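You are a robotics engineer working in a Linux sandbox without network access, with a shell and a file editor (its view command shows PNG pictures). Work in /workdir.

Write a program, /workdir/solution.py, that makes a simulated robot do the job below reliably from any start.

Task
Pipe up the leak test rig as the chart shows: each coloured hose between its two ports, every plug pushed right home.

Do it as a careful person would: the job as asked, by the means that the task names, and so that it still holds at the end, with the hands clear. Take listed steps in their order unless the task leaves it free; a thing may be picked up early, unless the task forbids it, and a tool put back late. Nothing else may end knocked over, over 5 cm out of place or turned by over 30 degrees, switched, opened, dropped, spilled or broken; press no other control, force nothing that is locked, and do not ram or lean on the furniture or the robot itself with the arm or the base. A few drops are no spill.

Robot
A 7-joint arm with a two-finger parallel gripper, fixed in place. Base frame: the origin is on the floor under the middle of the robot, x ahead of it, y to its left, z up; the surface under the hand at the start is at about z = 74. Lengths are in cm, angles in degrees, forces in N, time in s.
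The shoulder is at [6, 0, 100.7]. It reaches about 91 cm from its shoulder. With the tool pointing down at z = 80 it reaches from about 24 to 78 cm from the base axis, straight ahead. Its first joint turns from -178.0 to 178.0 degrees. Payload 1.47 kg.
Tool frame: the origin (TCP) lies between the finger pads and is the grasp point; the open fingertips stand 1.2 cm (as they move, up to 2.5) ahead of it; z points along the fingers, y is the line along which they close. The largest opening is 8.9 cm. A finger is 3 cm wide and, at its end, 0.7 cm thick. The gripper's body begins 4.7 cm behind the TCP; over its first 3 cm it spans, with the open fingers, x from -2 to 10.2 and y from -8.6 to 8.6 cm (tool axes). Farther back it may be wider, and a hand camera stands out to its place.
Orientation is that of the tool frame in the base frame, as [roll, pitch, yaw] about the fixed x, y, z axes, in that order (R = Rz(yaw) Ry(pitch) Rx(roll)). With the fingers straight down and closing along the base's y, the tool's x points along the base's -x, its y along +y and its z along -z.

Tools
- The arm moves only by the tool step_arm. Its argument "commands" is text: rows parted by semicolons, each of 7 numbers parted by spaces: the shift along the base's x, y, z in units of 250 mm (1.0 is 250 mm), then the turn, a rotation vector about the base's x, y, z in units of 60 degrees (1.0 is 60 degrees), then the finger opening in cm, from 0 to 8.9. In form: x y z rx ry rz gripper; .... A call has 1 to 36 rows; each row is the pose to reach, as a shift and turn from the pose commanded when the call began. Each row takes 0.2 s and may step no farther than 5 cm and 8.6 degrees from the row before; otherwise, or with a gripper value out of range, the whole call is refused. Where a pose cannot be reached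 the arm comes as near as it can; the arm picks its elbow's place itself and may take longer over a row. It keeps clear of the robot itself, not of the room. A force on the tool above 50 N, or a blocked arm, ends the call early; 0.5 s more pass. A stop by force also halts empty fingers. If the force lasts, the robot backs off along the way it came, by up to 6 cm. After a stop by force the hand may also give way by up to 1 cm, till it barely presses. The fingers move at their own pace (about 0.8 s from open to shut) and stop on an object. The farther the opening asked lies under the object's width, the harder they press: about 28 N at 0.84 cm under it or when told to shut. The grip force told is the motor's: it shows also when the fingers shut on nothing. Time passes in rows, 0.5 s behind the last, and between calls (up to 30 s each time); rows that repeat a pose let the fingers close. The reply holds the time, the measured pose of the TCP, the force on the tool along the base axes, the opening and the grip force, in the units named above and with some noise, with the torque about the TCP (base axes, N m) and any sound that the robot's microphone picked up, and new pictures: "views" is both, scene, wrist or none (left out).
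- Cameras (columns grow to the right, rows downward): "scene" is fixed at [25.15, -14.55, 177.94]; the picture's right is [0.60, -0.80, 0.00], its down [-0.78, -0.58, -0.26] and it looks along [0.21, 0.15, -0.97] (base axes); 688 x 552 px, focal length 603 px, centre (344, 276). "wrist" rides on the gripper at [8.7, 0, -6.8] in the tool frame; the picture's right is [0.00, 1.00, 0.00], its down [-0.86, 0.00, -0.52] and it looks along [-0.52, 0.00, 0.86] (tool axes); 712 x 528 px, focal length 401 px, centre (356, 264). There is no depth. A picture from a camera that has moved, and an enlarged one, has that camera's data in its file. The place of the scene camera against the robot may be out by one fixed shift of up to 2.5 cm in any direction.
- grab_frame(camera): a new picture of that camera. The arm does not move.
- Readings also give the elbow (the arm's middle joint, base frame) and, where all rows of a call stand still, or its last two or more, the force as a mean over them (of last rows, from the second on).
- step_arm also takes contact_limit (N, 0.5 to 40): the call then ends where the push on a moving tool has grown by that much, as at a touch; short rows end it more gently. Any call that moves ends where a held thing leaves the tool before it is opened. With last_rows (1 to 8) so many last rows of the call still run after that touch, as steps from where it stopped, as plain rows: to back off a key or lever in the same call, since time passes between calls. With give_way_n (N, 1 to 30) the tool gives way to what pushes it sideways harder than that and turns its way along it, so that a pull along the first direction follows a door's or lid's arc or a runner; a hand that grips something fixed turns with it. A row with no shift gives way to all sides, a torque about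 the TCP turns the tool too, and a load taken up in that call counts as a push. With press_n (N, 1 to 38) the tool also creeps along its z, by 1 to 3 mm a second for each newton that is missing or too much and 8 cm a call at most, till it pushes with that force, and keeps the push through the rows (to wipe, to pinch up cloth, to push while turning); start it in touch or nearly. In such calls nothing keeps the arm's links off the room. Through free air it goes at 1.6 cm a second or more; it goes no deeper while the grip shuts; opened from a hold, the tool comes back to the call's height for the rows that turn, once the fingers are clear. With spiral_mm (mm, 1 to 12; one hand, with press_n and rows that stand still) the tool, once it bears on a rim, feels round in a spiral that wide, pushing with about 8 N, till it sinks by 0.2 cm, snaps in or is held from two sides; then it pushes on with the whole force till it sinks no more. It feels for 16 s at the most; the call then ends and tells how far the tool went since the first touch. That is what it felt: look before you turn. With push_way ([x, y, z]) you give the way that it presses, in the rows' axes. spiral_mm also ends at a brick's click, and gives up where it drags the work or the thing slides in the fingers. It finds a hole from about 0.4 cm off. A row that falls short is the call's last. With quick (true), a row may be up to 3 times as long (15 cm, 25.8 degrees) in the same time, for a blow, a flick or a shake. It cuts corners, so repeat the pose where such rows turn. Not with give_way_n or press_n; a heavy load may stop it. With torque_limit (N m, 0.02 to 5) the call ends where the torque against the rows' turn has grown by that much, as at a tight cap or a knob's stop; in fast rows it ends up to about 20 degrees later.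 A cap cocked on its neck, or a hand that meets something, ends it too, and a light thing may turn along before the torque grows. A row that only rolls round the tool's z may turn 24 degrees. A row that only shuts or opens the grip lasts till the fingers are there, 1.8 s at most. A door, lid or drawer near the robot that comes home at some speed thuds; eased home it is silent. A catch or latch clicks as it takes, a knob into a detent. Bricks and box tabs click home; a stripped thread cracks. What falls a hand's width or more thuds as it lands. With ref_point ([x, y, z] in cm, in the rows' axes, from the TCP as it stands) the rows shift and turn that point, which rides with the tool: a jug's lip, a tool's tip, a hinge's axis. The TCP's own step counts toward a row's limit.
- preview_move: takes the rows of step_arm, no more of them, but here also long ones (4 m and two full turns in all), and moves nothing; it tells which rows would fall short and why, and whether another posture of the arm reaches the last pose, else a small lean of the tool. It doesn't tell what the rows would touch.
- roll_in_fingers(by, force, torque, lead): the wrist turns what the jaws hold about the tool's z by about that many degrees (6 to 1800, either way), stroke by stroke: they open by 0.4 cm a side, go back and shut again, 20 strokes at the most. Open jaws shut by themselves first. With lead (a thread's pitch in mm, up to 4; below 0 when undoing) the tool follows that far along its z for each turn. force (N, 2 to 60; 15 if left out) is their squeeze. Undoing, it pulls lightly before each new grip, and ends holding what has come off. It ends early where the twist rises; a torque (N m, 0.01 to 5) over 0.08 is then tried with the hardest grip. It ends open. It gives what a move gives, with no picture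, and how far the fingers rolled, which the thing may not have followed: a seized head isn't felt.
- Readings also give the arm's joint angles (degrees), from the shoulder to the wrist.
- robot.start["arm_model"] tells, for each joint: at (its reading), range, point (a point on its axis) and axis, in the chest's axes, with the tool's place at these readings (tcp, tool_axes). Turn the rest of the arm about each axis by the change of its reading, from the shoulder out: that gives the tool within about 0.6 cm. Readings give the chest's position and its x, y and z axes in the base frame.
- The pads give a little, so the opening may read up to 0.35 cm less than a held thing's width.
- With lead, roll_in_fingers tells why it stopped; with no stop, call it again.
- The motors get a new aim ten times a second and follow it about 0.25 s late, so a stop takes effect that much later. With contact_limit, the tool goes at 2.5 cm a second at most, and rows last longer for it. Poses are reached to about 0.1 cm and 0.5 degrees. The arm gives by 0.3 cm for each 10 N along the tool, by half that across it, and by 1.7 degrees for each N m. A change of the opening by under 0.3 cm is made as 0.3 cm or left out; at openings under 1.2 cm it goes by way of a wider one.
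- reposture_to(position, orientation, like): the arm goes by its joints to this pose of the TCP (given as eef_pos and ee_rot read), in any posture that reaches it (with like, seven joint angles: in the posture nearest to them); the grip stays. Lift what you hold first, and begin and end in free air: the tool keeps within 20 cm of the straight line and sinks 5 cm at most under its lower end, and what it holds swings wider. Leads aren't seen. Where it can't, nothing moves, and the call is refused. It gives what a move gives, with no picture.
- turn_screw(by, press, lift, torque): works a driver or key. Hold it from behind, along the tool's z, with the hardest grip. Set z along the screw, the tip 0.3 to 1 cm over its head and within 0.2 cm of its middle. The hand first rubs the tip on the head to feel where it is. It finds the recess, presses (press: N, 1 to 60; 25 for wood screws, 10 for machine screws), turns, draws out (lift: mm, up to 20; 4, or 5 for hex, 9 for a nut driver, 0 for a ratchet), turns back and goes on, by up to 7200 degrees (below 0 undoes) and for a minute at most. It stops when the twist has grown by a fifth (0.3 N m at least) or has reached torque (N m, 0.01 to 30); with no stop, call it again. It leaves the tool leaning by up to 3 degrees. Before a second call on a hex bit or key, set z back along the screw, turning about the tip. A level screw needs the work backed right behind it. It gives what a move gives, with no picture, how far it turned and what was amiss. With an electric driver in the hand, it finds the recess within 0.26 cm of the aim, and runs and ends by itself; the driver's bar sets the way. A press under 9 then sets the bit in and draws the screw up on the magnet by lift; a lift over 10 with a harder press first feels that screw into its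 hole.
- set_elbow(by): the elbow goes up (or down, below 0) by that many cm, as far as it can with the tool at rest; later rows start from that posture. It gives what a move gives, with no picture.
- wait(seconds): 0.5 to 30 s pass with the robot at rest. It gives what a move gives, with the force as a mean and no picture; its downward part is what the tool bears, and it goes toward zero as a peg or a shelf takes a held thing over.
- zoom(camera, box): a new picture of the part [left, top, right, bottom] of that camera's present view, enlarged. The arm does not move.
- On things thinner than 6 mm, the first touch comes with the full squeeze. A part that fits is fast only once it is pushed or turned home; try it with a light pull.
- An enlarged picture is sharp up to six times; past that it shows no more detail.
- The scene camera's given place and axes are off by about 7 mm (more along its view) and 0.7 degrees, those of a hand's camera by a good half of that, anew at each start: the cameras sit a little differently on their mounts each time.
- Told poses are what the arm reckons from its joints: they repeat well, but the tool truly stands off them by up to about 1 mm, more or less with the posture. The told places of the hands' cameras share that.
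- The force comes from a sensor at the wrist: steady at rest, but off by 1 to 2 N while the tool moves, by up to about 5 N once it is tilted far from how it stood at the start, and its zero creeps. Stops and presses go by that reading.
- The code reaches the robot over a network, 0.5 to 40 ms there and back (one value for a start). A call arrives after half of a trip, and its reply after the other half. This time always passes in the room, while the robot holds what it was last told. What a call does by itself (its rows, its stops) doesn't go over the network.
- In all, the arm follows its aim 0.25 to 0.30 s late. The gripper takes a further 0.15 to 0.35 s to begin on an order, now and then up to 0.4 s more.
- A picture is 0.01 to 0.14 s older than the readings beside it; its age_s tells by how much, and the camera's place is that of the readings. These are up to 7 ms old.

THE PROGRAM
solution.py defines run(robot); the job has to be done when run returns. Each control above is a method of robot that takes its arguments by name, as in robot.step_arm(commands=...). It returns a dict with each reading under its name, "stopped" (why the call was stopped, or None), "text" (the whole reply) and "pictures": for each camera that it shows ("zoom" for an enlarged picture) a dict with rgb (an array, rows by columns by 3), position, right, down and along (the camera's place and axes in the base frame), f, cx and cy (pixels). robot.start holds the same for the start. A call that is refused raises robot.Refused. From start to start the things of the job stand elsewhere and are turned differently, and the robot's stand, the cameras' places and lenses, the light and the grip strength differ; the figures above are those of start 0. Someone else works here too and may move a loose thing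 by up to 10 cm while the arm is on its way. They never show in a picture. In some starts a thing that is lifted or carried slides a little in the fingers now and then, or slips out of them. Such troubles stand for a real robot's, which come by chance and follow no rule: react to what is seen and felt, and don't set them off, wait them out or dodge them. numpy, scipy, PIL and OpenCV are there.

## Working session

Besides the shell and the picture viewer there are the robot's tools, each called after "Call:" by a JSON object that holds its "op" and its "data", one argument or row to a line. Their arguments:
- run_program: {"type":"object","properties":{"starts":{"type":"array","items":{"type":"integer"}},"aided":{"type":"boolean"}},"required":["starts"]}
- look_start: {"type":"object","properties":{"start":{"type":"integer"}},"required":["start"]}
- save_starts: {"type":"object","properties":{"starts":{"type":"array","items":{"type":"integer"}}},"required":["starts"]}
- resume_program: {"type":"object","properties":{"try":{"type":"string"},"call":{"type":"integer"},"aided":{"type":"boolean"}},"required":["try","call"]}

Start 0 reads:
clock: 0.0
eef_pos: [27.23, 24.01, 101.6]
ee_rot: [180.0, -0.1, -180.0]
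wrist_force: [0.0, 0.0, 0.0]
moment: [0.0, 0.0, 0.0]
opening: 8.88
grip_force: 0.2
joint angles: [47.7, -30.9, 0.6, 137.3, 0.4, 73.7, -131.9]
elbow: [-1.1, -7.81, 128.52]
chest position: [-0.01, -0.0, 100.7]
chest axes: [[1.0, 0.0, 0.0], [0.0, 1.0, 0.0], [0.0, 0.0, 1.0]]
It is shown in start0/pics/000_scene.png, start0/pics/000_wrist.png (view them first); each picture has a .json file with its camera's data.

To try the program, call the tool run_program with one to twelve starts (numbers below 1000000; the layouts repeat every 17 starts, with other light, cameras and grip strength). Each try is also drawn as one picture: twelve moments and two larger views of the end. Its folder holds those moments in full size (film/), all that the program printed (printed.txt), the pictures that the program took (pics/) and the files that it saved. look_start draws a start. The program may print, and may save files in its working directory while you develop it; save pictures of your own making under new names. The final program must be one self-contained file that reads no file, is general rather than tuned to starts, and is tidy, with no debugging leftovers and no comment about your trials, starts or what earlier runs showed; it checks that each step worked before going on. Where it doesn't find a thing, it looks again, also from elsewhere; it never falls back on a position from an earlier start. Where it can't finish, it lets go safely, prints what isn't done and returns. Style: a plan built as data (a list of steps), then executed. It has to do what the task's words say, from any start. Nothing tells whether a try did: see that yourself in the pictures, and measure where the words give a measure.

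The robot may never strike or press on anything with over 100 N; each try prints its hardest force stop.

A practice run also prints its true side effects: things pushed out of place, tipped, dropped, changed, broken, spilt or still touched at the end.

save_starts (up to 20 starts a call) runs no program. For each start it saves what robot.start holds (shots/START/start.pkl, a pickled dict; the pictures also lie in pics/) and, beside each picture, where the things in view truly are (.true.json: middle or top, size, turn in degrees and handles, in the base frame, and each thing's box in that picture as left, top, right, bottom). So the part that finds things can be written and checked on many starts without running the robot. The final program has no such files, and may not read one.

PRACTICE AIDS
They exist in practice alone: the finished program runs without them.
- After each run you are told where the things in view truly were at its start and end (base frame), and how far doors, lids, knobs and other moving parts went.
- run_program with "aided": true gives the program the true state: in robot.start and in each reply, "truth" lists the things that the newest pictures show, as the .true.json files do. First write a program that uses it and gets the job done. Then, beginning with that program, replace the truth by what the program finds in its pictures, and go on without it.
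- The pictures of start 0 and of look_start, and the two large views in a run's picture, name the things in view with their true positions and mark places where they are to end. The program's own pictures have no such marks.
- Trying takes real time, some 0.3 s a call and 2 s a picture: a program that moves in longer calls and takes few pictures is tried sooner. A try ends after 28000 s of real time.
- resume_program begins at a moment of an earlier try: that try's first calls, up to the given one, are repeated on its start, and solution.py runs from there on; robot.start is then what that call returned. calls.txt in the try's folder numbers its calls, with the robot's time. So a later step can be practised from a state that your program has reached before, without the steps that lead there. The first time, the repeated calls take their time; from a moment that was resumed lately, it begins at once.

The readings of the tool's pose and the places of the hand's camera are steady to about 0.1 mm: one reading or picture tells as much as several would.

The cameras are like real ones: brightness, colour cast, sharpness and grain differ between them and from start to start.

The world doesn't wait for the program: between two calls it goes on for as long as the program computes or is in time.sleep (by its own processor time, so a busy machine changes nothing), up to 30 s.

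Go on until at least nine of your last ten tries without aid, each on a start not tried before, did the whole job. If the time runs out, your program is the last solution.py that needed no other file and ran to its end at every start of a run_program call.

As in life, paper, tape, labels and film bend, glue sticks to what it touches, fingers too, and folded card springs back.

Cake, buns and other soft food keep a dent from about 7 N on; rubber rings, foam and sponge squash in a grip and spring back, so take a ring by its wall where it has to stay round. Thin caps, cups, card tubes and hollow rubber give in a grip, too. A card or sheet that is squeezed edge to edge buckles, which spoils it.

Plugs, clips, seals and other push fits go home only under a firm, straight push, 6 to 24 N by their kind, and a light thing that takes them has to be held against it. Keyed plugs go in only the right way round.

View /workdir/start0/pics/000_scene.png

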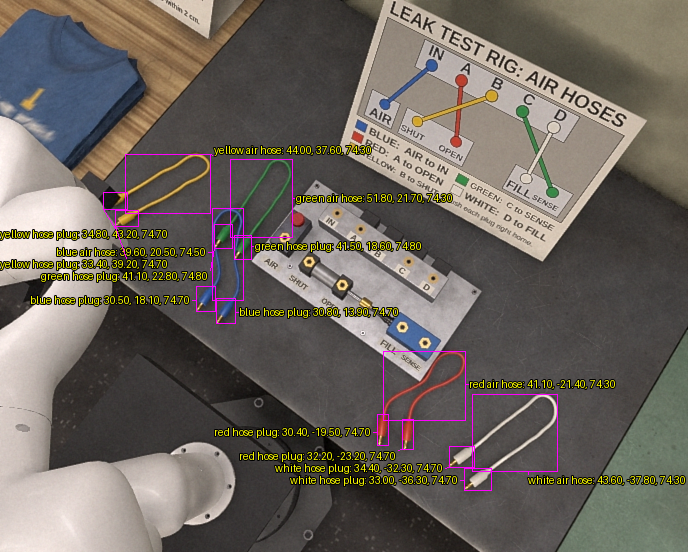

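View /workdir/start0/pics/000_wrist.png

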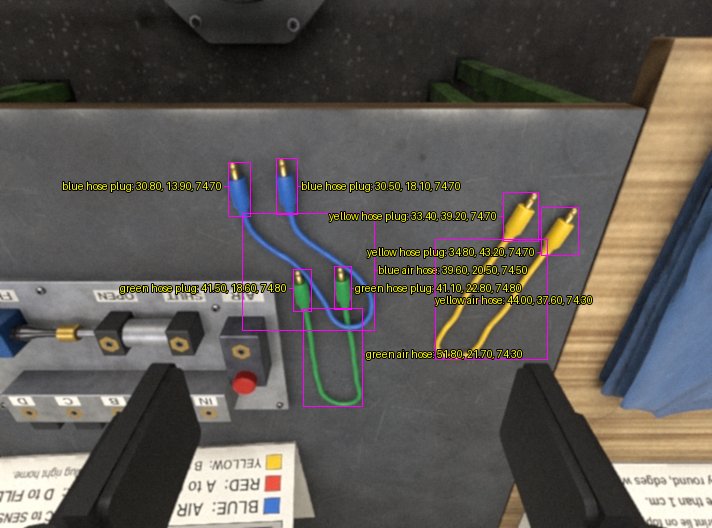

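```bash
cd /workdir; ls -laR . | head -50; cat start0/pics/*.json; nproc; free -g; python3 -c "import cv2, scipy, numpy; print(cv2.__version__, scipy.__version__, numpy.__version__)"; python3 --version
```

```text
.:
total 16
drwxr-xr-x  4 agent agent 4096 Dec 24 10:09 .
drwxr-xr-x 22 root  root  4096 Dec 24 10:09 ..
drwxr-xr-x  2 agent agent 4096 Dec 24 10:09 pics
drwxr-xr-x  3 agent agent 4096 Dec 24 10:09 start0

./pics:
total 8
drwxr-xr-x 2 agent agent 4096 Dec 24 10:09 .
drwxr-xr-x 4 agent agent 4096 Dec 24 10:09 ..

./start0:
total 12
drwxr-xr-x 3 agent agent 4096 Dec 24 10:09 .
drwxr-xr-x 4 agent agent 4096 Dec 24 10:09 ..
drwxr-xr-x 2 agent agent 4096 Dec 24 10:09 pics

./start0/pics:
total 1152
drwxr-xr-x 2 agent agent   4096 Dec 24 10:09 .
drwxr-xr-x 3 agent agent   4096 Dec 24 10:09 ..
-rw-r--r-- 1 agent agent    193 Jan  1  1970 000_scene.json
-rw-r--r-- 1 agent agent 629618 Jan  1  1970 000_scene.png
-rw-r--r-- 1 agent agent    192 Jan  1  1970 000_wrist.json
-rw-r--r-- 1 agent agent 528999 Jan  1  1970 000_wrist.png
{"position": [25.15, -14.55, 177.94], "right": [0.596, -0.803, 0.0], "down": [-0.7757, -0.5757, -0.2584], "along": [0.2075, 0.154, -0.966], "f": 603.1, "cx": 344.0, "cy": 276.0, "age_s": 0.053}{"position": [18.66, 24.03, 108.5], "right": [-0.0008, 1.0, 0.0003], "down": [0.8569, 0.0005, 0.5155], "along": [0.5155, 0.0006, -0.8569], "f": 400.8, "cx": 356.0, "cy": 264.0, "age_s": 0.046}2
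               total        used        free      shared  buff/cache   available
Mem:               3           0           3           0           0           3
Swap:              0           0           0
4.12.0 1.16.1 2.3.5
Python 3.13.15
```

Call:
{"op": "save_starts", "data": {
  "starts": [0,1,2,3,4,5,6,7,8,9,10,11,12,13,14,15,16]
}}

```text
shots/0: start.pkl, pics/000_scene.true.json, pics/000_wrist.true.json
shots/1: start.pkl, pics/000_scene.true.json, pics/000_wrist.true.json
shots/2: start.pkl, pics/000_scene.true.json, pics/000_wrist.true.json
shots/3: start.pkl, pics/000_scene.true.json, pics/000_wrist.true.json
shots/4: start.pkl, pics/000_scene.true.json, pics/000_wrist.true.json
shots/5: start.pkl, pics/000_scene.true.json, pics/000_wrist.true.json
shots/6: start.pkl, pics/000_scene.true.json, pics/000_wrist.true.json
shots/7: start.pkl, pics/000_scene.true.json, pics/000_wrist.true.json
shots/8: start.pkl, pics/000_scene.true.json, pics/000_wrist.true.json
shots/9: start.pkl, pics/000_scene.true.json, pics/000_wrist.true.json
shots/10: start.pkl, pics/000_scene.true.json, pics/000_wrist.true.json
shots/11: start.pkl, pics/000_scene.true.json, pics/000_wrist.true.json
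shots/12: start.pkl, pics/000_scene.true.json, pics/000_wrist.true.json
shots/13: start.pkl, pics/000_scene.true.json, pics/000_wrist.true.json
shots/14: start.pkl, pics/000_scene.true.json, pics/000_wrist.true.json
shots/15: start.pkl, pics/000_scene.true.json, pics/000_wrist.true.json
shots/16: start.pkl, pics/000_scene.true.json, pics/000_wrist.true.json
```

```bash
cd /workdir; ls -R shots/0; cat shots/0/pics/000_scene.true.json; echo; python3 -c "
import pickle
d=pickle.load(open('shots/0/start.pkl','rb'))
for k,v in d.items():
    if k=='pictures':
        for c,p in v.items(): print(c,{a:(b if a!='rgb' else b.shape) for a,b in p.items()})
    else: print(k,repr(v))
"
```

```text
shots/0:
pics
start.pkl

shots/0/pics:
000_scene.json
000_scene.png
000_scene.true.json
000_wrist.json
000_wrist.png
000_wrist.true.json
{"time_s": 0.0, "things": [{"name": "blue air hose", "centre": [39.6, 20.5, 74.5], "corners": [[44.1, 25.8, 74.7], [32.7, 18.2, 74.7], [32.9, 14.0, 74.7], [46.1, 22.9, 75.0]], "top_z": 75.0, "box": [212, 208, 243, 300]}, {"name": "blue hose plug", "centre": [30.5, 18.1, 74.7], "size": [1.5, 1.5, 4.8], "yaw": -86.0, "tilt": 90, "foot_top_z": [74.0, 75.5], "box": [196, 286, 215, 311]}, {"name": "blue hose plug", "centre": [30.8, 13.9, 74.7], "size": [1.5, 1.5, 4.8], "yaw": -86.0, "tilt": 90, "foot_top_z": [74.0, 75.5], "box": [216, 298, 235, 323]}, {"name": "red air hose", "centre": [41.1, -21.4, 74.3], "corners": [[32.4, -18.5, 74.7], [34.2, -22.3, 74.7], [47.6, -24.5, 74.2], [47.9, -22.0, 74.3]], "top_z": 74.7, "box": [383, 351, 465, 420]}, {"name": "red hose plug", "centre": [30.4, -19.5, 74.7], "size": [1.5, 1.5, 4.8], "yaw": -64.0, "tilt": 90, "foot_top_z": [74.0, 75.5], "box": [377, 414, 388, 445]}, {"name": "red hose plug", "centre": [32.2, -23.2,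 74.7], "size": [1.5, 1.5, 4.8], "yaw": -64.0, "tilt": 90, "foot_top_z": [74.0, 75.5], "box": [402, 419, 413, 449]}, {"name": "yellow air hose", "centre": [44.0, 37.6, 74.3], "corners": [[36.9, 42.4, 74.7], [35.4, 38.5, 74.7], [50.3, 33.6, 74.3], [51.1, 36.5, 74.3]], "top_z": 74.7, "box": [125, 154, 210, 213]}, {"name": "yellow hose plug", "centre": [34.8, 43.2, 74.7], "size": [1.5, 1.5, 4.8], "yaw": -110.0, "tilt": 90, "foot_top_z": [74.0, 75.5], "box": [103, 192, 127, 209]}, {"name": "yellow hose plug", "centre": [33.4, 39.2, 74.7], "size": [1.5, 1.5, 4.8], "yaw": -110.0, "tilt": 90, "foot_top_z": [74.0, 75.5], "box": [115, 210, 138, 226]}, {"name": "green air hose", "centre": [51.8, 21.7, 74.3], "corners": [[58.4, 24.4, 74.3], [43.3, 23.0, 74.7], [43.7, 18.8, 74.7], [58.7, 21.1, 74.3]], "top_z": 74.7, "box": [230, 159, 292, 237]}, {"name": "green hose plug", "centre": [41.1, 22.8, 74.8], "size": [1.5, 1.5, 4.8], "yaw": -85.0, "tilt": 90, "foot_top_z": [74.0, 75.5], "box": [214, 224, 232, 248]}, {"name": "green hose plug", "centre": [41.5, 18.6, 74.8], "size": [1.5, 1.5, 4.8], "yaw": -85.0, "tilt": 90, "foot_top_z": [74.0, 75.5], "box": [234, 235, 251, 259]}, {"name": "white air hose", "centre": [43.6, -37.8, 74.3], "corners": [[36.4, -33.1, 74.7], [35.1, -37.0, 74.7], [49.6, -41.2, 74.3], [50.8, -38.1, 74.3]], "top_z": 74.7, "box": [472, 394, 557, 471]}, {"name": "white hose plug", "centre": [34.4, -32.3, 74.7], "size": [1.5, 1.5, 4.8], "yaw": -109.0, "tilt": 90, "foot_top_z": [74.0, 75.5], "box": [449, 446, 474, 467]}, {"name": "white hose plug", "centre": [33.0, -36.3, 74.7], "size": [1.5, 1.5, 4.8], "yaw": -109.0, "tilt": 90, "foot_top_z": [74.0, 75.5], "box": [464, 468, 491, 490]}]}
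stopped None
text 'clock: 0.0\neef_pos: [27.23, 24.01, 101.6]\nee_rot: [180.0, -0.1, -180.0]\nwrist_force: [0.0, 0.0, 0.0]\nmoment: [0.0, 0.0, 0.0]\nopening: 8.88\ngrip_force: 0.2\njoint angles: [47.7, -30.9, 0.6, 137.3, 0.4, 73.7, -131.9]\nelbow: [-1.1, -7.81, 128.52]\nchest position: [-0.01, -0.0, 100.7]\nchest axes: [[1.0, 0.0, 0.0], [0.0, 1.0, 0.0], [0.0, 0.0, 1.0]]'
clock 0.0
eef_pos [27.23, 24.01, 101.6]
ee_rot [180.0, -0.1, -180.0]
wrist_force [0.0, 0.0, 0.0]
moment [0.0, 0.0, 0.0]
opening 8.88
grip_force 0.2
joint angles [47.7, -30.9, 0.6, 137.3, 0.4, 73.7, -131.9]
elbow [-1.1, -7.81, 128.52]
chest position [-0.01, -0.0, 100.7]
chest axes [[1.0, 0.0, 0.0], [0.0, 1.0, 0.0], [0.0, 0.0, 1.0]]
scene {'position': array([ 25.15, -14.55, 177.94]), 'right': array([ 0.596, -0.803,  0.   ]), 'down': array([-0.7757, -0.5757, -0.2584]), 'along': array([ 0.2075,  0.154 , -0.966 ]), 'f': 603.1, 'cx': 344.0, 'cy': 276.0, 'age_s': 0.053, 'rgb': (552, 688, 3)}
wrist {'position': array([ 18.66,  24.03, 108.5 ]), 'right': array([-8.e-04,  1.e+00,  3.e-04]), 'down': array([8.569e-01, 5.000e-04, 5.155e-01]), 'along': array([ 5.155e-01,  6.000e-04, -8.569e-01]), 'f': 400.8, 'cx': 356.0, 'cy': 264.0, 'age_s': 0.046, 'rgb': (528, 712, 3)}
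arm_model {'at': [47.73, -30.94, 0.59, 137.29, 0.36, 73.75, -131.87], 'range': [[-175.0, 175.0], [-116.0, 118.0], [-175.0, 175.0], [-3.0, 181.0], [-175.0, 175.0], [-95.0, 178.0], [-175.0, 175.0]], 'point': [[6.0, 0.0, 0.0], [6.0, 0.0, 0.0], [-4.13, -11.15, 25.13], [-1.14, -7.78, 27.83], [22.21, 18.36, 25.62], [22.21, 18.36, 25.62], [27.26, 24.01, 15.91]], 'axis': [[0.0, 0.0, 1.0], [-0.7399, 0.6727, 0.0], [-0.3458, -0.3804, 0.8577], [-0.7459, 0.6661, -0.0053], [0.6403, 0.7147, -0.2815], [-0.7447, 0.6674, 0.0007], [-0.0016, -0.0008, -1.0]], 'slides': [False, False, False, False, False, False, False], 'tcp': [27.24, 24.0, 0.93], 'tool_axes': [[-1.0, 0.0, 0.0016], [-0.0001, 1.0, -0.0008], [-0.0016, -0.0008, -1.0]]}
```

```bash
cd /workdir; mkdir -p my; python3 -c "
import cv2,numpy as np
for j,grp in enumerate([range(0,6),range(6,12),range(12,17)]):
    ims=[]
    for s in grp:
        im=cv2.imread(f'shots/{s}/pics/000_scene.png'); print(s,im.shape)
        im=cv2.resize(im,(688,552)); cv2.putText(im,str(s),(10,30),0,1,(0,0,255),2); ims.append(im)
    while len(ims)<6: ims.append(np.zeros_like(ims[0]))
    cv2.imwrite(f'my/scenes{j}.png',np.vstack([np.hstack(ims[:3]),np.hstack(ims[3:])]))
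"
```

```text
0 (552, 688, 3)
1 (552, 688, 3)
2 (552, 688, 3)
3 (552, 688, 3)
4 (552, 688, 3)
5 (552, 688, 3)
6 (552, 688, 3)
7 (552, 688, 3)
8 (552, 688, 3)
9 (552, 688, 3)
10 (552, 688, 3)
11 (552, 688, 3)
12 (552, 688, 3)
13 (552, 688, 3)
14 (552, 688, 3)
15 (552, 688, 3)
16 (552, 688, 3)
```

View /workdir/my/scenes0.png

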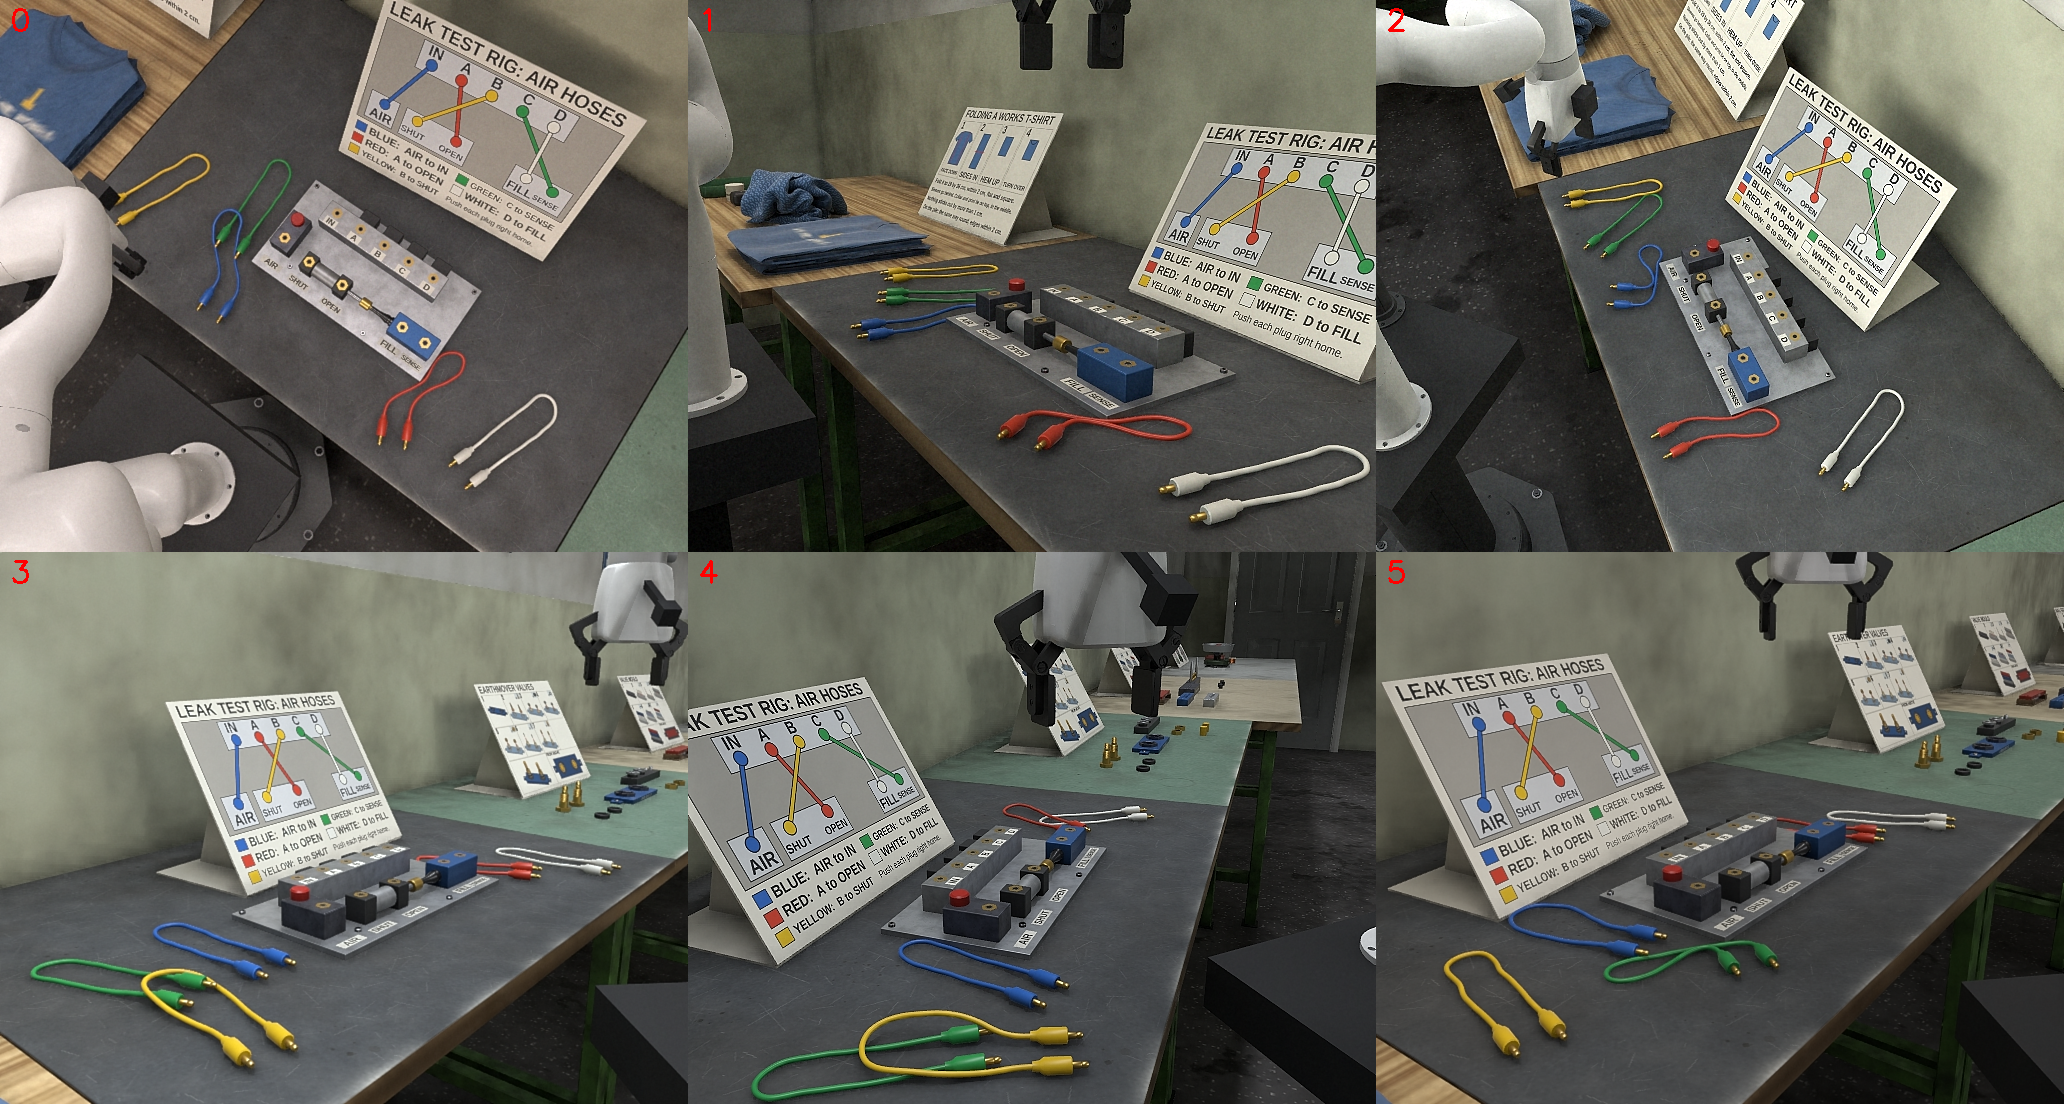

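View /workdir/my/scenes1.png

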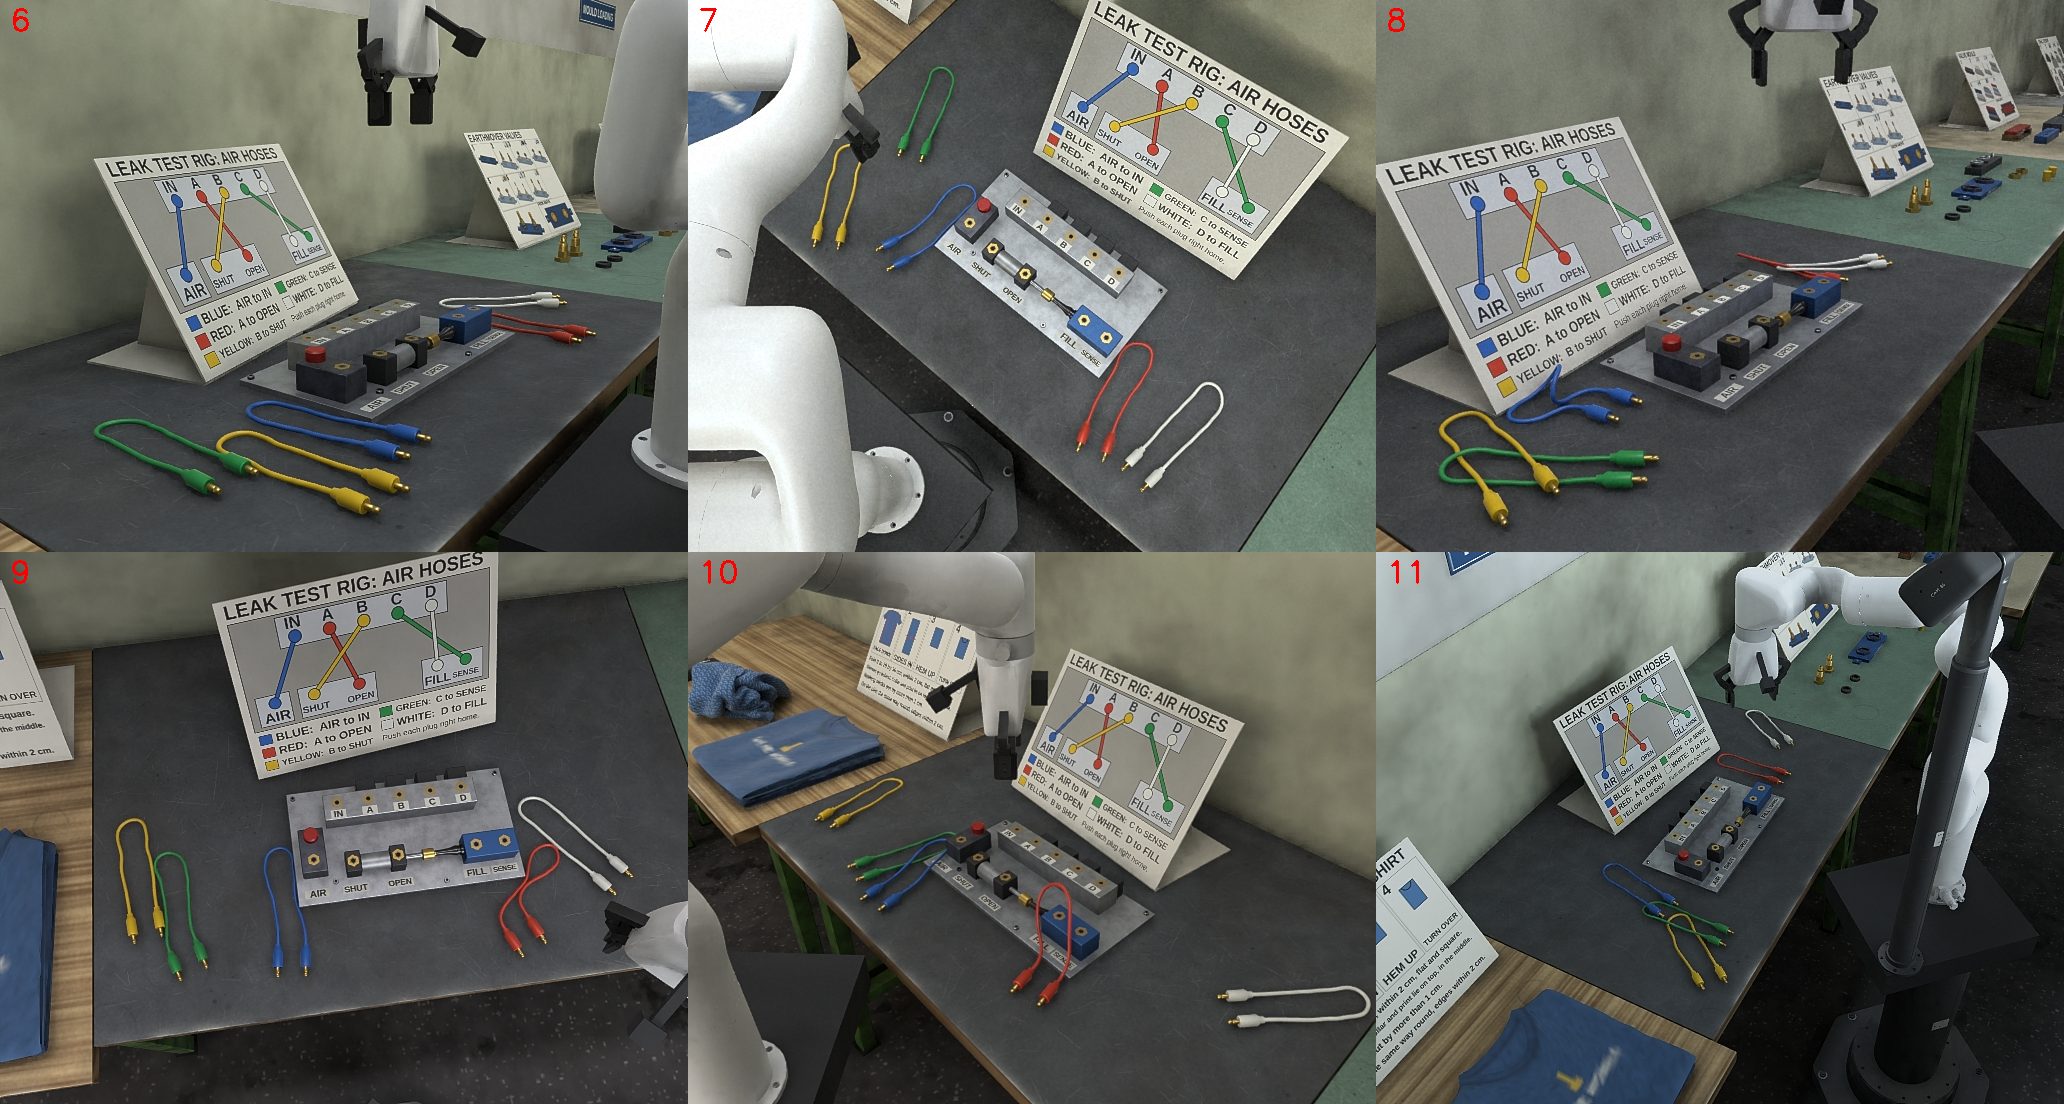

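View /workdir/my/scenes2.png

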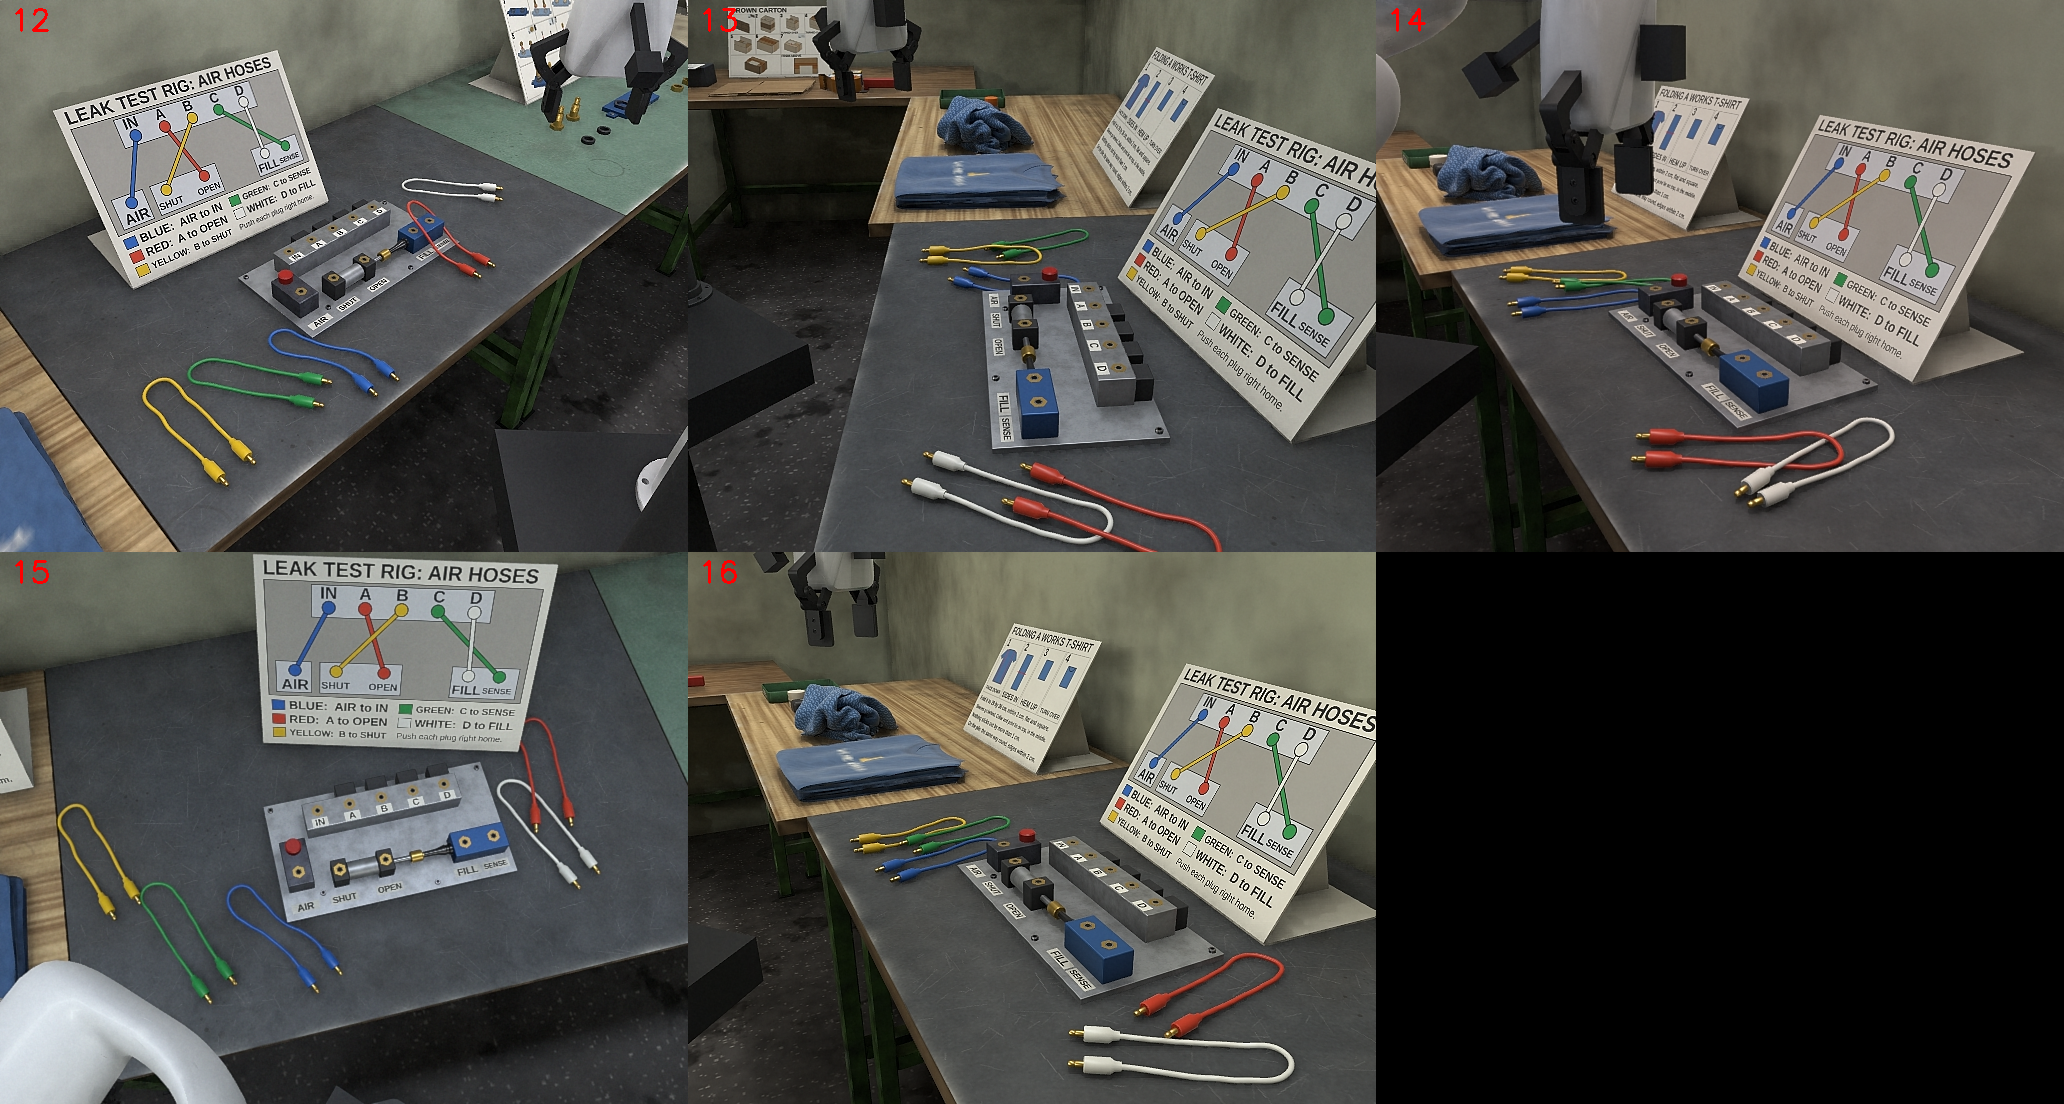

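```bash
cd /workdir; python3 -c "
import json,pickle,numpy as np
for s in range(17):
    d=pickle.load(open(f'shots/{s}/start.pkl','rb'))
    print('==',s,d['eef_pos'],d['ee_rot'],d['joint angles'],d['chest position'], 'fw',d['wrist']['f'] if 'wrist' in d else d['pictures']['wrist']['f'], list(d.keys()) if s==0 else '')
    th={}
    for c in ['scene','wrist']:
        for t in json.load(open(f'shots/{s}/pics/000_{c}.true.json'))['things']:
            th[(t['name'],tuple(t.get('centre',[])))]=t
    print('   ', '; '.join(f\"{t['name'].split()[0][:1]} {t['centre']} {t['yaw']:.0f} {t['tilt']}\" for t in th.values() if 'plug' in t['name']))
    print('   ',set(t['name'] for t in th.values() if 'hose' not in t['name']))
"
```

```text
== 0 [27.23, 24.01, 101.6] [180.0, -0.1, -180.0] [47.7, -30.9, 0.6, 137.3, 0.4, 73.7, -131.9] [-0.01, -0.0, 100.7] fw 400.8 ['stopped', 'text', 'clock', 'eef_pos', 'ee_rot', 'wrist_force', 'moment', 'opening', 'grip_force', 'joint angles', 'elbow', 'chest position', 'chest axes', 'pictures', 'arm_model']
    b [30.5, 18.1, 74.7] -86 90; b [30.8, 13.9, 74.7] -86 90; r [30.4, -19.5, 74.7] -64 90; r [32.2, -23.2, 74.7] -64 90; y [34.8, 43.2, 74.7] -110 90; y [33.4, 39.2, 74.7] -110 90; g [41.1, 22.8, 74.8] -85 90; g [41.5, 18.6, 74.8] -85 90; w [34.4, -32.3, 74.7] -109 90; w [33.0, -36.3, 74.7] -109 90
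    set()
== 1 [35.42, -29.77, 109.46] [-180.0, 0.0, 180.0] [-31.0, -11.7, -12.6, 108.1, -2.6, 83.4, 137.0] [0.0, 0.01, 100.71] fw 400.8 
    b [30.3, 9.1, 74.7] -98 90; b [29.7, 5.0, 74.7] -98 90; r [31.3, -26.9, 74.7] -64 90; r [33.1, -30.6, 74.7] -64 90; y [44.0, 32.9, 74.7] -102 90; y [43.1, 28.8, 74.7] -102 90; g [39.1, 21.4, 74.7] -114 90; g [37.4, 17.6, 74.7] -114 90; w [38.0, -43.3, 74.7] -100 90; w [37.3, -47.4, 74.7] -100 90
    set()
== 2 [22.7, 37.55, 106.88] [-180.0, 0.0, -180.0] [65.1, -13.2, 0.8, 114.1, 0.2, 79.1, -114.2] [0.0, 0.01, 100.7] fw 400.8 
    b [28.1, 38.9, 74.7] -70 90; b [29.5, 34.9, 74.7] -70 90; r [48.2, 14.7, 74.7] -36 90; r [51.6, 12.2, 74.7] -36 90; y [6.9, 57.3, 74.7] -50 90; y [8.8, 55.0, 74.7] -54 90; g [17.2, 46.8, 74.7] -15 90; g [21.3, 46.1, 74.7] -14 90; w [74.2, 19.3, 74.7] -16 90; w [78.2, 18.2, 74.7] -16 90
    set()
== 3 [50.37, 4.77, 104.46] [-180.0, -0.1, 179.9] [94.0, -31.5, -70.5, 109.5, -29.7, 83.2, -149.5] [0.01, -0.01, 100.71] fw 400.8 
    b [21.2, 57.2, 74.7] -44 90; b [24.2, 54.2, 74.7] -44 90; r [51.8, 17.0, 74.7] -23 90; r [55.6, 15.3, 74.7] -23 90; y [5.5, 57.6, 74.7] -59 90; y [7.7, 54.0, 74.7] -59 90; g [15.3, 64.6, 74.7] -26 90; g [19.0, 62.7, 74.7] -26 90; w [53.3, 4.9, 74.7] -47 90; w [56.2, 1.9, 74.7] -47 90
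    set()
== 4 [12.27, 39.45, 104.24] [180.0, 0.0, -180.0] [80.7, -15.5, 0.2, 120.6, 0.0, 74.9, -99.1] [-0.01, -0.01, 100.69] fw 400.8 
    b [16.9, 43.8, 74.7] -60 90; b [19.0, 40.2, 74.7] -60 90; r [60.2, 16.3, 74.7] -72 90; r [60.9, 13.1, 74.8] -74 88; y [6.4, 45.5, 74.7] -22 90; y [10.2, 43.9, 74.8] -23 89; g [9.9, 52.1, 74.7] -14 90; g [14.0, 51.1, 74.7] -14 90; w [60.8, 0.6, 74.7] -17 90; w [64.9, -0.6, 74.7] -18 90
    set()
== 5 [38.29, 32.13, 106.74] [180.0, 0.0, 180.0] [44.8, -4.6, 0.1, 105.6, 0.0, 79.0, -135.2] [0.01, 0.0, 100.69] fw 400.8 
    b [26.7, 53.9, 74.8] -32 91; b [30.3, 51.7, 74.7] -32 90; r [57.6, 16.5, 74.7] -24 90; r [61.4, 14.8, 74.7] -25 90; y [11.7, 64.6, 74.7] -63 90; y [13.6, 60.9, 74.7] -63 90; g [22.2, 43.8, 74.7] -77 90; g [23.2, 39.7, 74.7] -77 90; w [61.8, 3.1, 74.7] -26 90; w [65.6, 1.2, 74.7] -26 90
    set()
== 6 [45.84, -10.81, 105.23] [180.0, 0.0, 180.0] [-41.1, -14.2, 22.9, 116.5, 5.6, 76.7, 159.9] [-0.02, -0.01, 100.69] fw 400.8 
    b [30.2, 15.9, 74.7] -87 90; b [30.4, 11.7, 74.7] -87 90; r [28.9, -26.9, 74.7] -98 90; r [28.2, -31.1, 74.7] -98 90; y [27.3, 25.0, 74.7] -92 90; y [27.2, 20.8, 74.7] -92 90; g [39.9, 30.2, 74.7] -95 90; g [39.6, 26.0, 74.7] -95 90; w [37.3, -43.9, 74.7] -54 90; w [39.8, -47.3, 74.7] -54 90
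    set()
== 7 [37.92, 26.52, 110.7] [180.0, 0.0, -180.0] [42.7, -11.9, -2.6, 106.5, -0.6, 85.3, -139.8] [-0.01, -0.01, 100.71] fw 400.8 
    b [35.7, 27.1, 74.7] -110 90; b [34.3, 23.2, 74.7] -110 90; r [31.6, -18.8, 74.7] -72 90; r [32.9, -22.8, 74.7] -72 90; y [29.0, 37.9, 74.7] -57 90; y [31.3, 34.3, 74.7] -57 90; g [51.3, 38.3, 74.7] -67 90; g [53.0, 34.4, 74.7] -67 90; w [33.9, -26.9, 74.7] -98 90; w [33.3, -31.0, 74.7] -98 90
    set()
== 8 [40.44, 34.89, 108.97] [180.0, 0.0, 180.0] [43.9, 2.5, 1.5, 93.9, -0.1, 83.6, -134.6] [-0.02, -0.0, 100.71] fw 400.8 
    b [26.0, 60.4, 74.7] -40 90; b [29.2, 57.6, 74.7] -41 90; r [60.1, 24.5, 74.9] 116 97; r [61.2, 22.2, 74.7] 144 90; y [11.7, 69.8, 74.8] -65 87; y [14.5, 65.5, 75.2] -63 89; g [14.0, 58.7, 74.7] -11 90; g [17.2, 57.3, 74.7] -12 90; w [66.1, 12.5, 74.8] 8 89; w [69.5, 12.7, 74.8] 4 90
    set()
== 9 [45.92, 5.98, 100.94] [180.0, 0.1, -179.9] [51.9, -18.5, -38.5, 124.4, -12.1, 70.5, -161.1] [-0.02, -0.0, 100.71] fw 400.8 
    b [23.2, 44.3, 74.7] -51 90; b [25.8, 41.0, 74.7] -51 90; r [46.9, 17.3, 74.7] -24 90; r [50.7, 15.6, 74.7] -24 90; y [13.5, 65.2, 74.7] -38 90; y [16.8, 62.7, 74.7] -38 90; g [13.2, 56.1, 74.7] -27 90; g [17.0, 54.2, 74.7] -27 90; w [63.4, 11.0, 74.7] -10 90; w [67.5, 10.3, 74.7] -10 90
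    set()
== 10 [37.03, 36.68, 100.0] [180.0, 0.0, -180.0] [48.3, 0.9, 1.5, 110.4, 0.0, 68.7, -130.2] [-0.0, 0.02, 100.7] fw 400.8 
    b [14.0, 34.9, 74.7] -34 90; b [17.5, 32.6, 74.7] -34 90; r [39.7, 17.1, 74.8] -35 87; r [43.4, 15.0, 74.7] -32 90; y [-0.8, 57.2, 74.7] -31 90; y [2.8, 55.1, 74.7] -31 90; g [10.2, 42.7, 74.7] -55 90; g [12.5, 39.2, 74.7] -55 90; w [68.9, 15.7, 74.7] -83 90; w [69.4, 11.5, 74.7] -83 90
    set()
== 11 [43.78, 30.46, 105.36] [-180.0, 0.0, -180.0] [37.1, 1.1, 1.8, 101.4, -0.1, 77.5, -141.1] [-0.03, 0.01, 100.69] fw 400.8 
    b [16.3, 60.7, 74.8] -60 89; b [18.5, 57.0, 74.7] -59 90; r [50.4, 21.3, 74.7] -47 90; r [53.2, 18.2, 74.7] -47 90; y [-3.8, 57.1, 74.7] -79 90; y [-3.7, 52.3, 74.7] -81 90; g [4.6, 51.0, 74.8] -45 88; g [7.2, 48.4, 74.7] -47 90; w [65.1, 15.8, 74.7] -81 90; w [65.7, 11.6, 74.7] -81 90
    set()
== 12 [35.07, 13.37, 110.77] [-179.9, 0.1, -180.0] [65.7, -35.5, -27.7, 121.0, -15.8, 91.2, -137.7] [0.01, -0.01, 100.69] fw 400.8 
    b [22.6, 38.8, 74.7] -48 90; b [25.5, 35.7, 74.7] -48 90; r [48.6, 20.8, 74.7] -43 90; r [51.7, 17.9, 74.8] -43 90; y [8.3, 57.1, 74.7] -43 90; y [11.3, 54.2, 74.7] -43 90; g [19.4, 46.8, 74.7] -13 90; g [23.5, 45.9, 74.7] -13 90; w [72.3, 13.5, 74.7] -12 90; w [76.4, 12.7, 74.7] -12 90
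    set()
== 13 [11.15, 40.91, 104.75] [180.0, 0.0, 180.0] [82.7, -13.0, 0.1, 117.4, 0.0, 75.6, -97.2] [-0.0, 0.01, 100.7] fw 400.8 
    b [19.0, 51.1, 74.7] -80 90; b [19.8, 47.0, 74.7] -80 90; r [56.2, 22.0, 74.7] -77 90; r [57.9, 17.4, 74.8] -74 87; y [7.7, 53.0, 74.7] -47 90; y [10.5, 49.9, 74.7] -47 90; g [14.7, 61.0, 74.7] -19 90; g [18.7, 59.6, 74.7] -19 90; w [47.4, 17.0, 74.7] -74 90; w [48.7, 13.0, 74.7] -73 90
    set()
== 14 [46.29, -2.05, 101.61] [179.9, -0.1, -179.8] [-93.9, -55.1, 62.6, 119.6, 46.8, 92.8, 136.5] [0.0, 0.0, 100.69] fw 400.8 
    b [14.7, 35.8, 74.7] -51 90; b [17.4, 32.6, 74.7] -51 90; r [46.5, 7.1, 74.7] -75 90; r [47.5, 3.4, 74.7] -75 90; y [6.2, 48.5, 74.7] -70 90; y [7.4, 45.2, 74.7] -74 90; g [16.8, 45.7, 74.7] 103 90; g [18.5, 43.6, 74.9] 133 98; w [57.1, 2.3, 74.8] -29 88; w [58.9, 0.9, 74.7] -41 90
    set()
== 15 [4.49, 42.48, 110.4] [-180.0, 0.0, 180.0] [91.7, -10.0, 0.3, 105.2, 0.1, 84.8, -88.0] [0.01, 0.02, 100.69] fw 400.8 
    b [26.3, 32.6, 74.7] -20 90; b [30.2, 31.1, 74.7] -20 90; r [66.3, 15.8, 74.8] -60 88; r [70.1, 11.8, 74.7] -54 90; y [19.5, 63.8, 74.7] -23 90; y [23.3, 62.2, 74.7] -23 90; g [17.0, 44.7, 74.7] -20 90; g [20.9, 43.3, 74.7] -20 90; w [60.5, 7.2, 74.7] -24 90; w [64.4, 5.6, 74.7] -28 90
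    set()
== 16 [21.95, 38.43, 108.64] [180.0, 0.0, 179.9] [67.2, -12.1, 0.3, 110.2, 0.0, 81.9, -112.5] [0.01, -0.0, 100.71] fw 400.8 
    b [22.4, 43.3, 74.7] -30 90; b [26.1, 41.3, 74.7] -30 90; r [64.2, 22.7, 74.7] -34 90; r [67.6, 20.5, 74.8] -35 90; y [13.6, 51.1, 74.7] -50 90; y [16.3, 47.9, 74.7] -50 90; g [21.1, 53.0, 74.7] -30 90; g [24.7, 50.9, 74.7] -30 90; w [59.7, 16.5, 74.7] -77 90; w [60.7, 12.5, 74.7] -76 90
    set()
```

Call:
{"op": "look_start", "data": {
  "start": 15
}}

```text
clock: 0.0
eef_pos: [4.49, 42.48, 110.4]
ee_rot: [-180.0, 0.0, 180.0]
wrist_force: [0.0, 0.0, 0.0]
moment: [0.0, 0.0, 0.0]
opening: 8.88
grip_force: 0.0
joint angles: [91.7, -10.0, 0.3, 105.2, 0.1, 84.8, -88.0]
elbow: [5.98, 0.1, 130.5]
chest position: [0.01, 0.02, 100.69]
chest axes: [[1.0, -0.0002, 0.0], [0.0002, 1.0, 0.0], [0.0, 0.0, 1.0]]
pictures: runs/002_start15/pics/000_scene.png, runs/002_start15/pics/000_wrist.png
```

View /workdir/runs/002_start15/pics/000_scene.png

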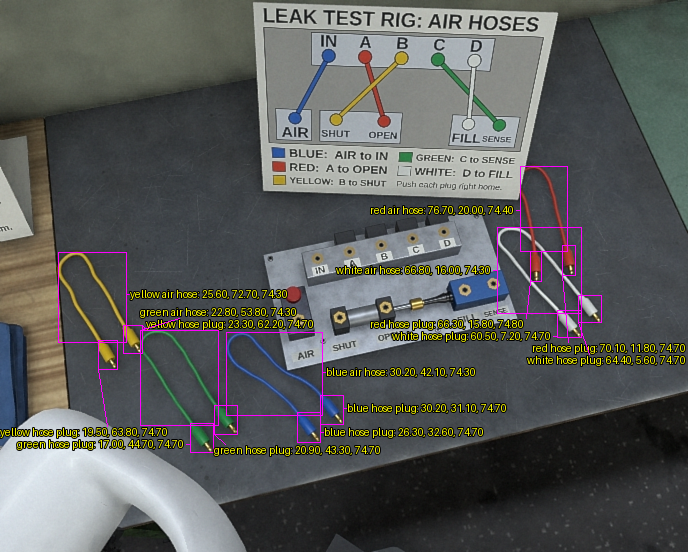

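```bash
cd /workdir; python3 -c "
import cv2,numpy as np
ims=[]
for s in [1,3,5,6,7,8,9,10,11,12,14,16]:
    im=cv2.imread(f'shots/{s}/pics/000_wrist.png'); 
    im=cv2.resize(im,(534,396),interpolation=cv2.INTER_AREA); cv2.putText(im,str(s),(10,30),0,1,(0,0,255),2); ims.append(im)
cv2.imwrite(f'my/wrists.png',np.vstack([np.hstack(ims[i:i+4]) for i in (0,4,8)]))
"
```

```text
(no output)
```

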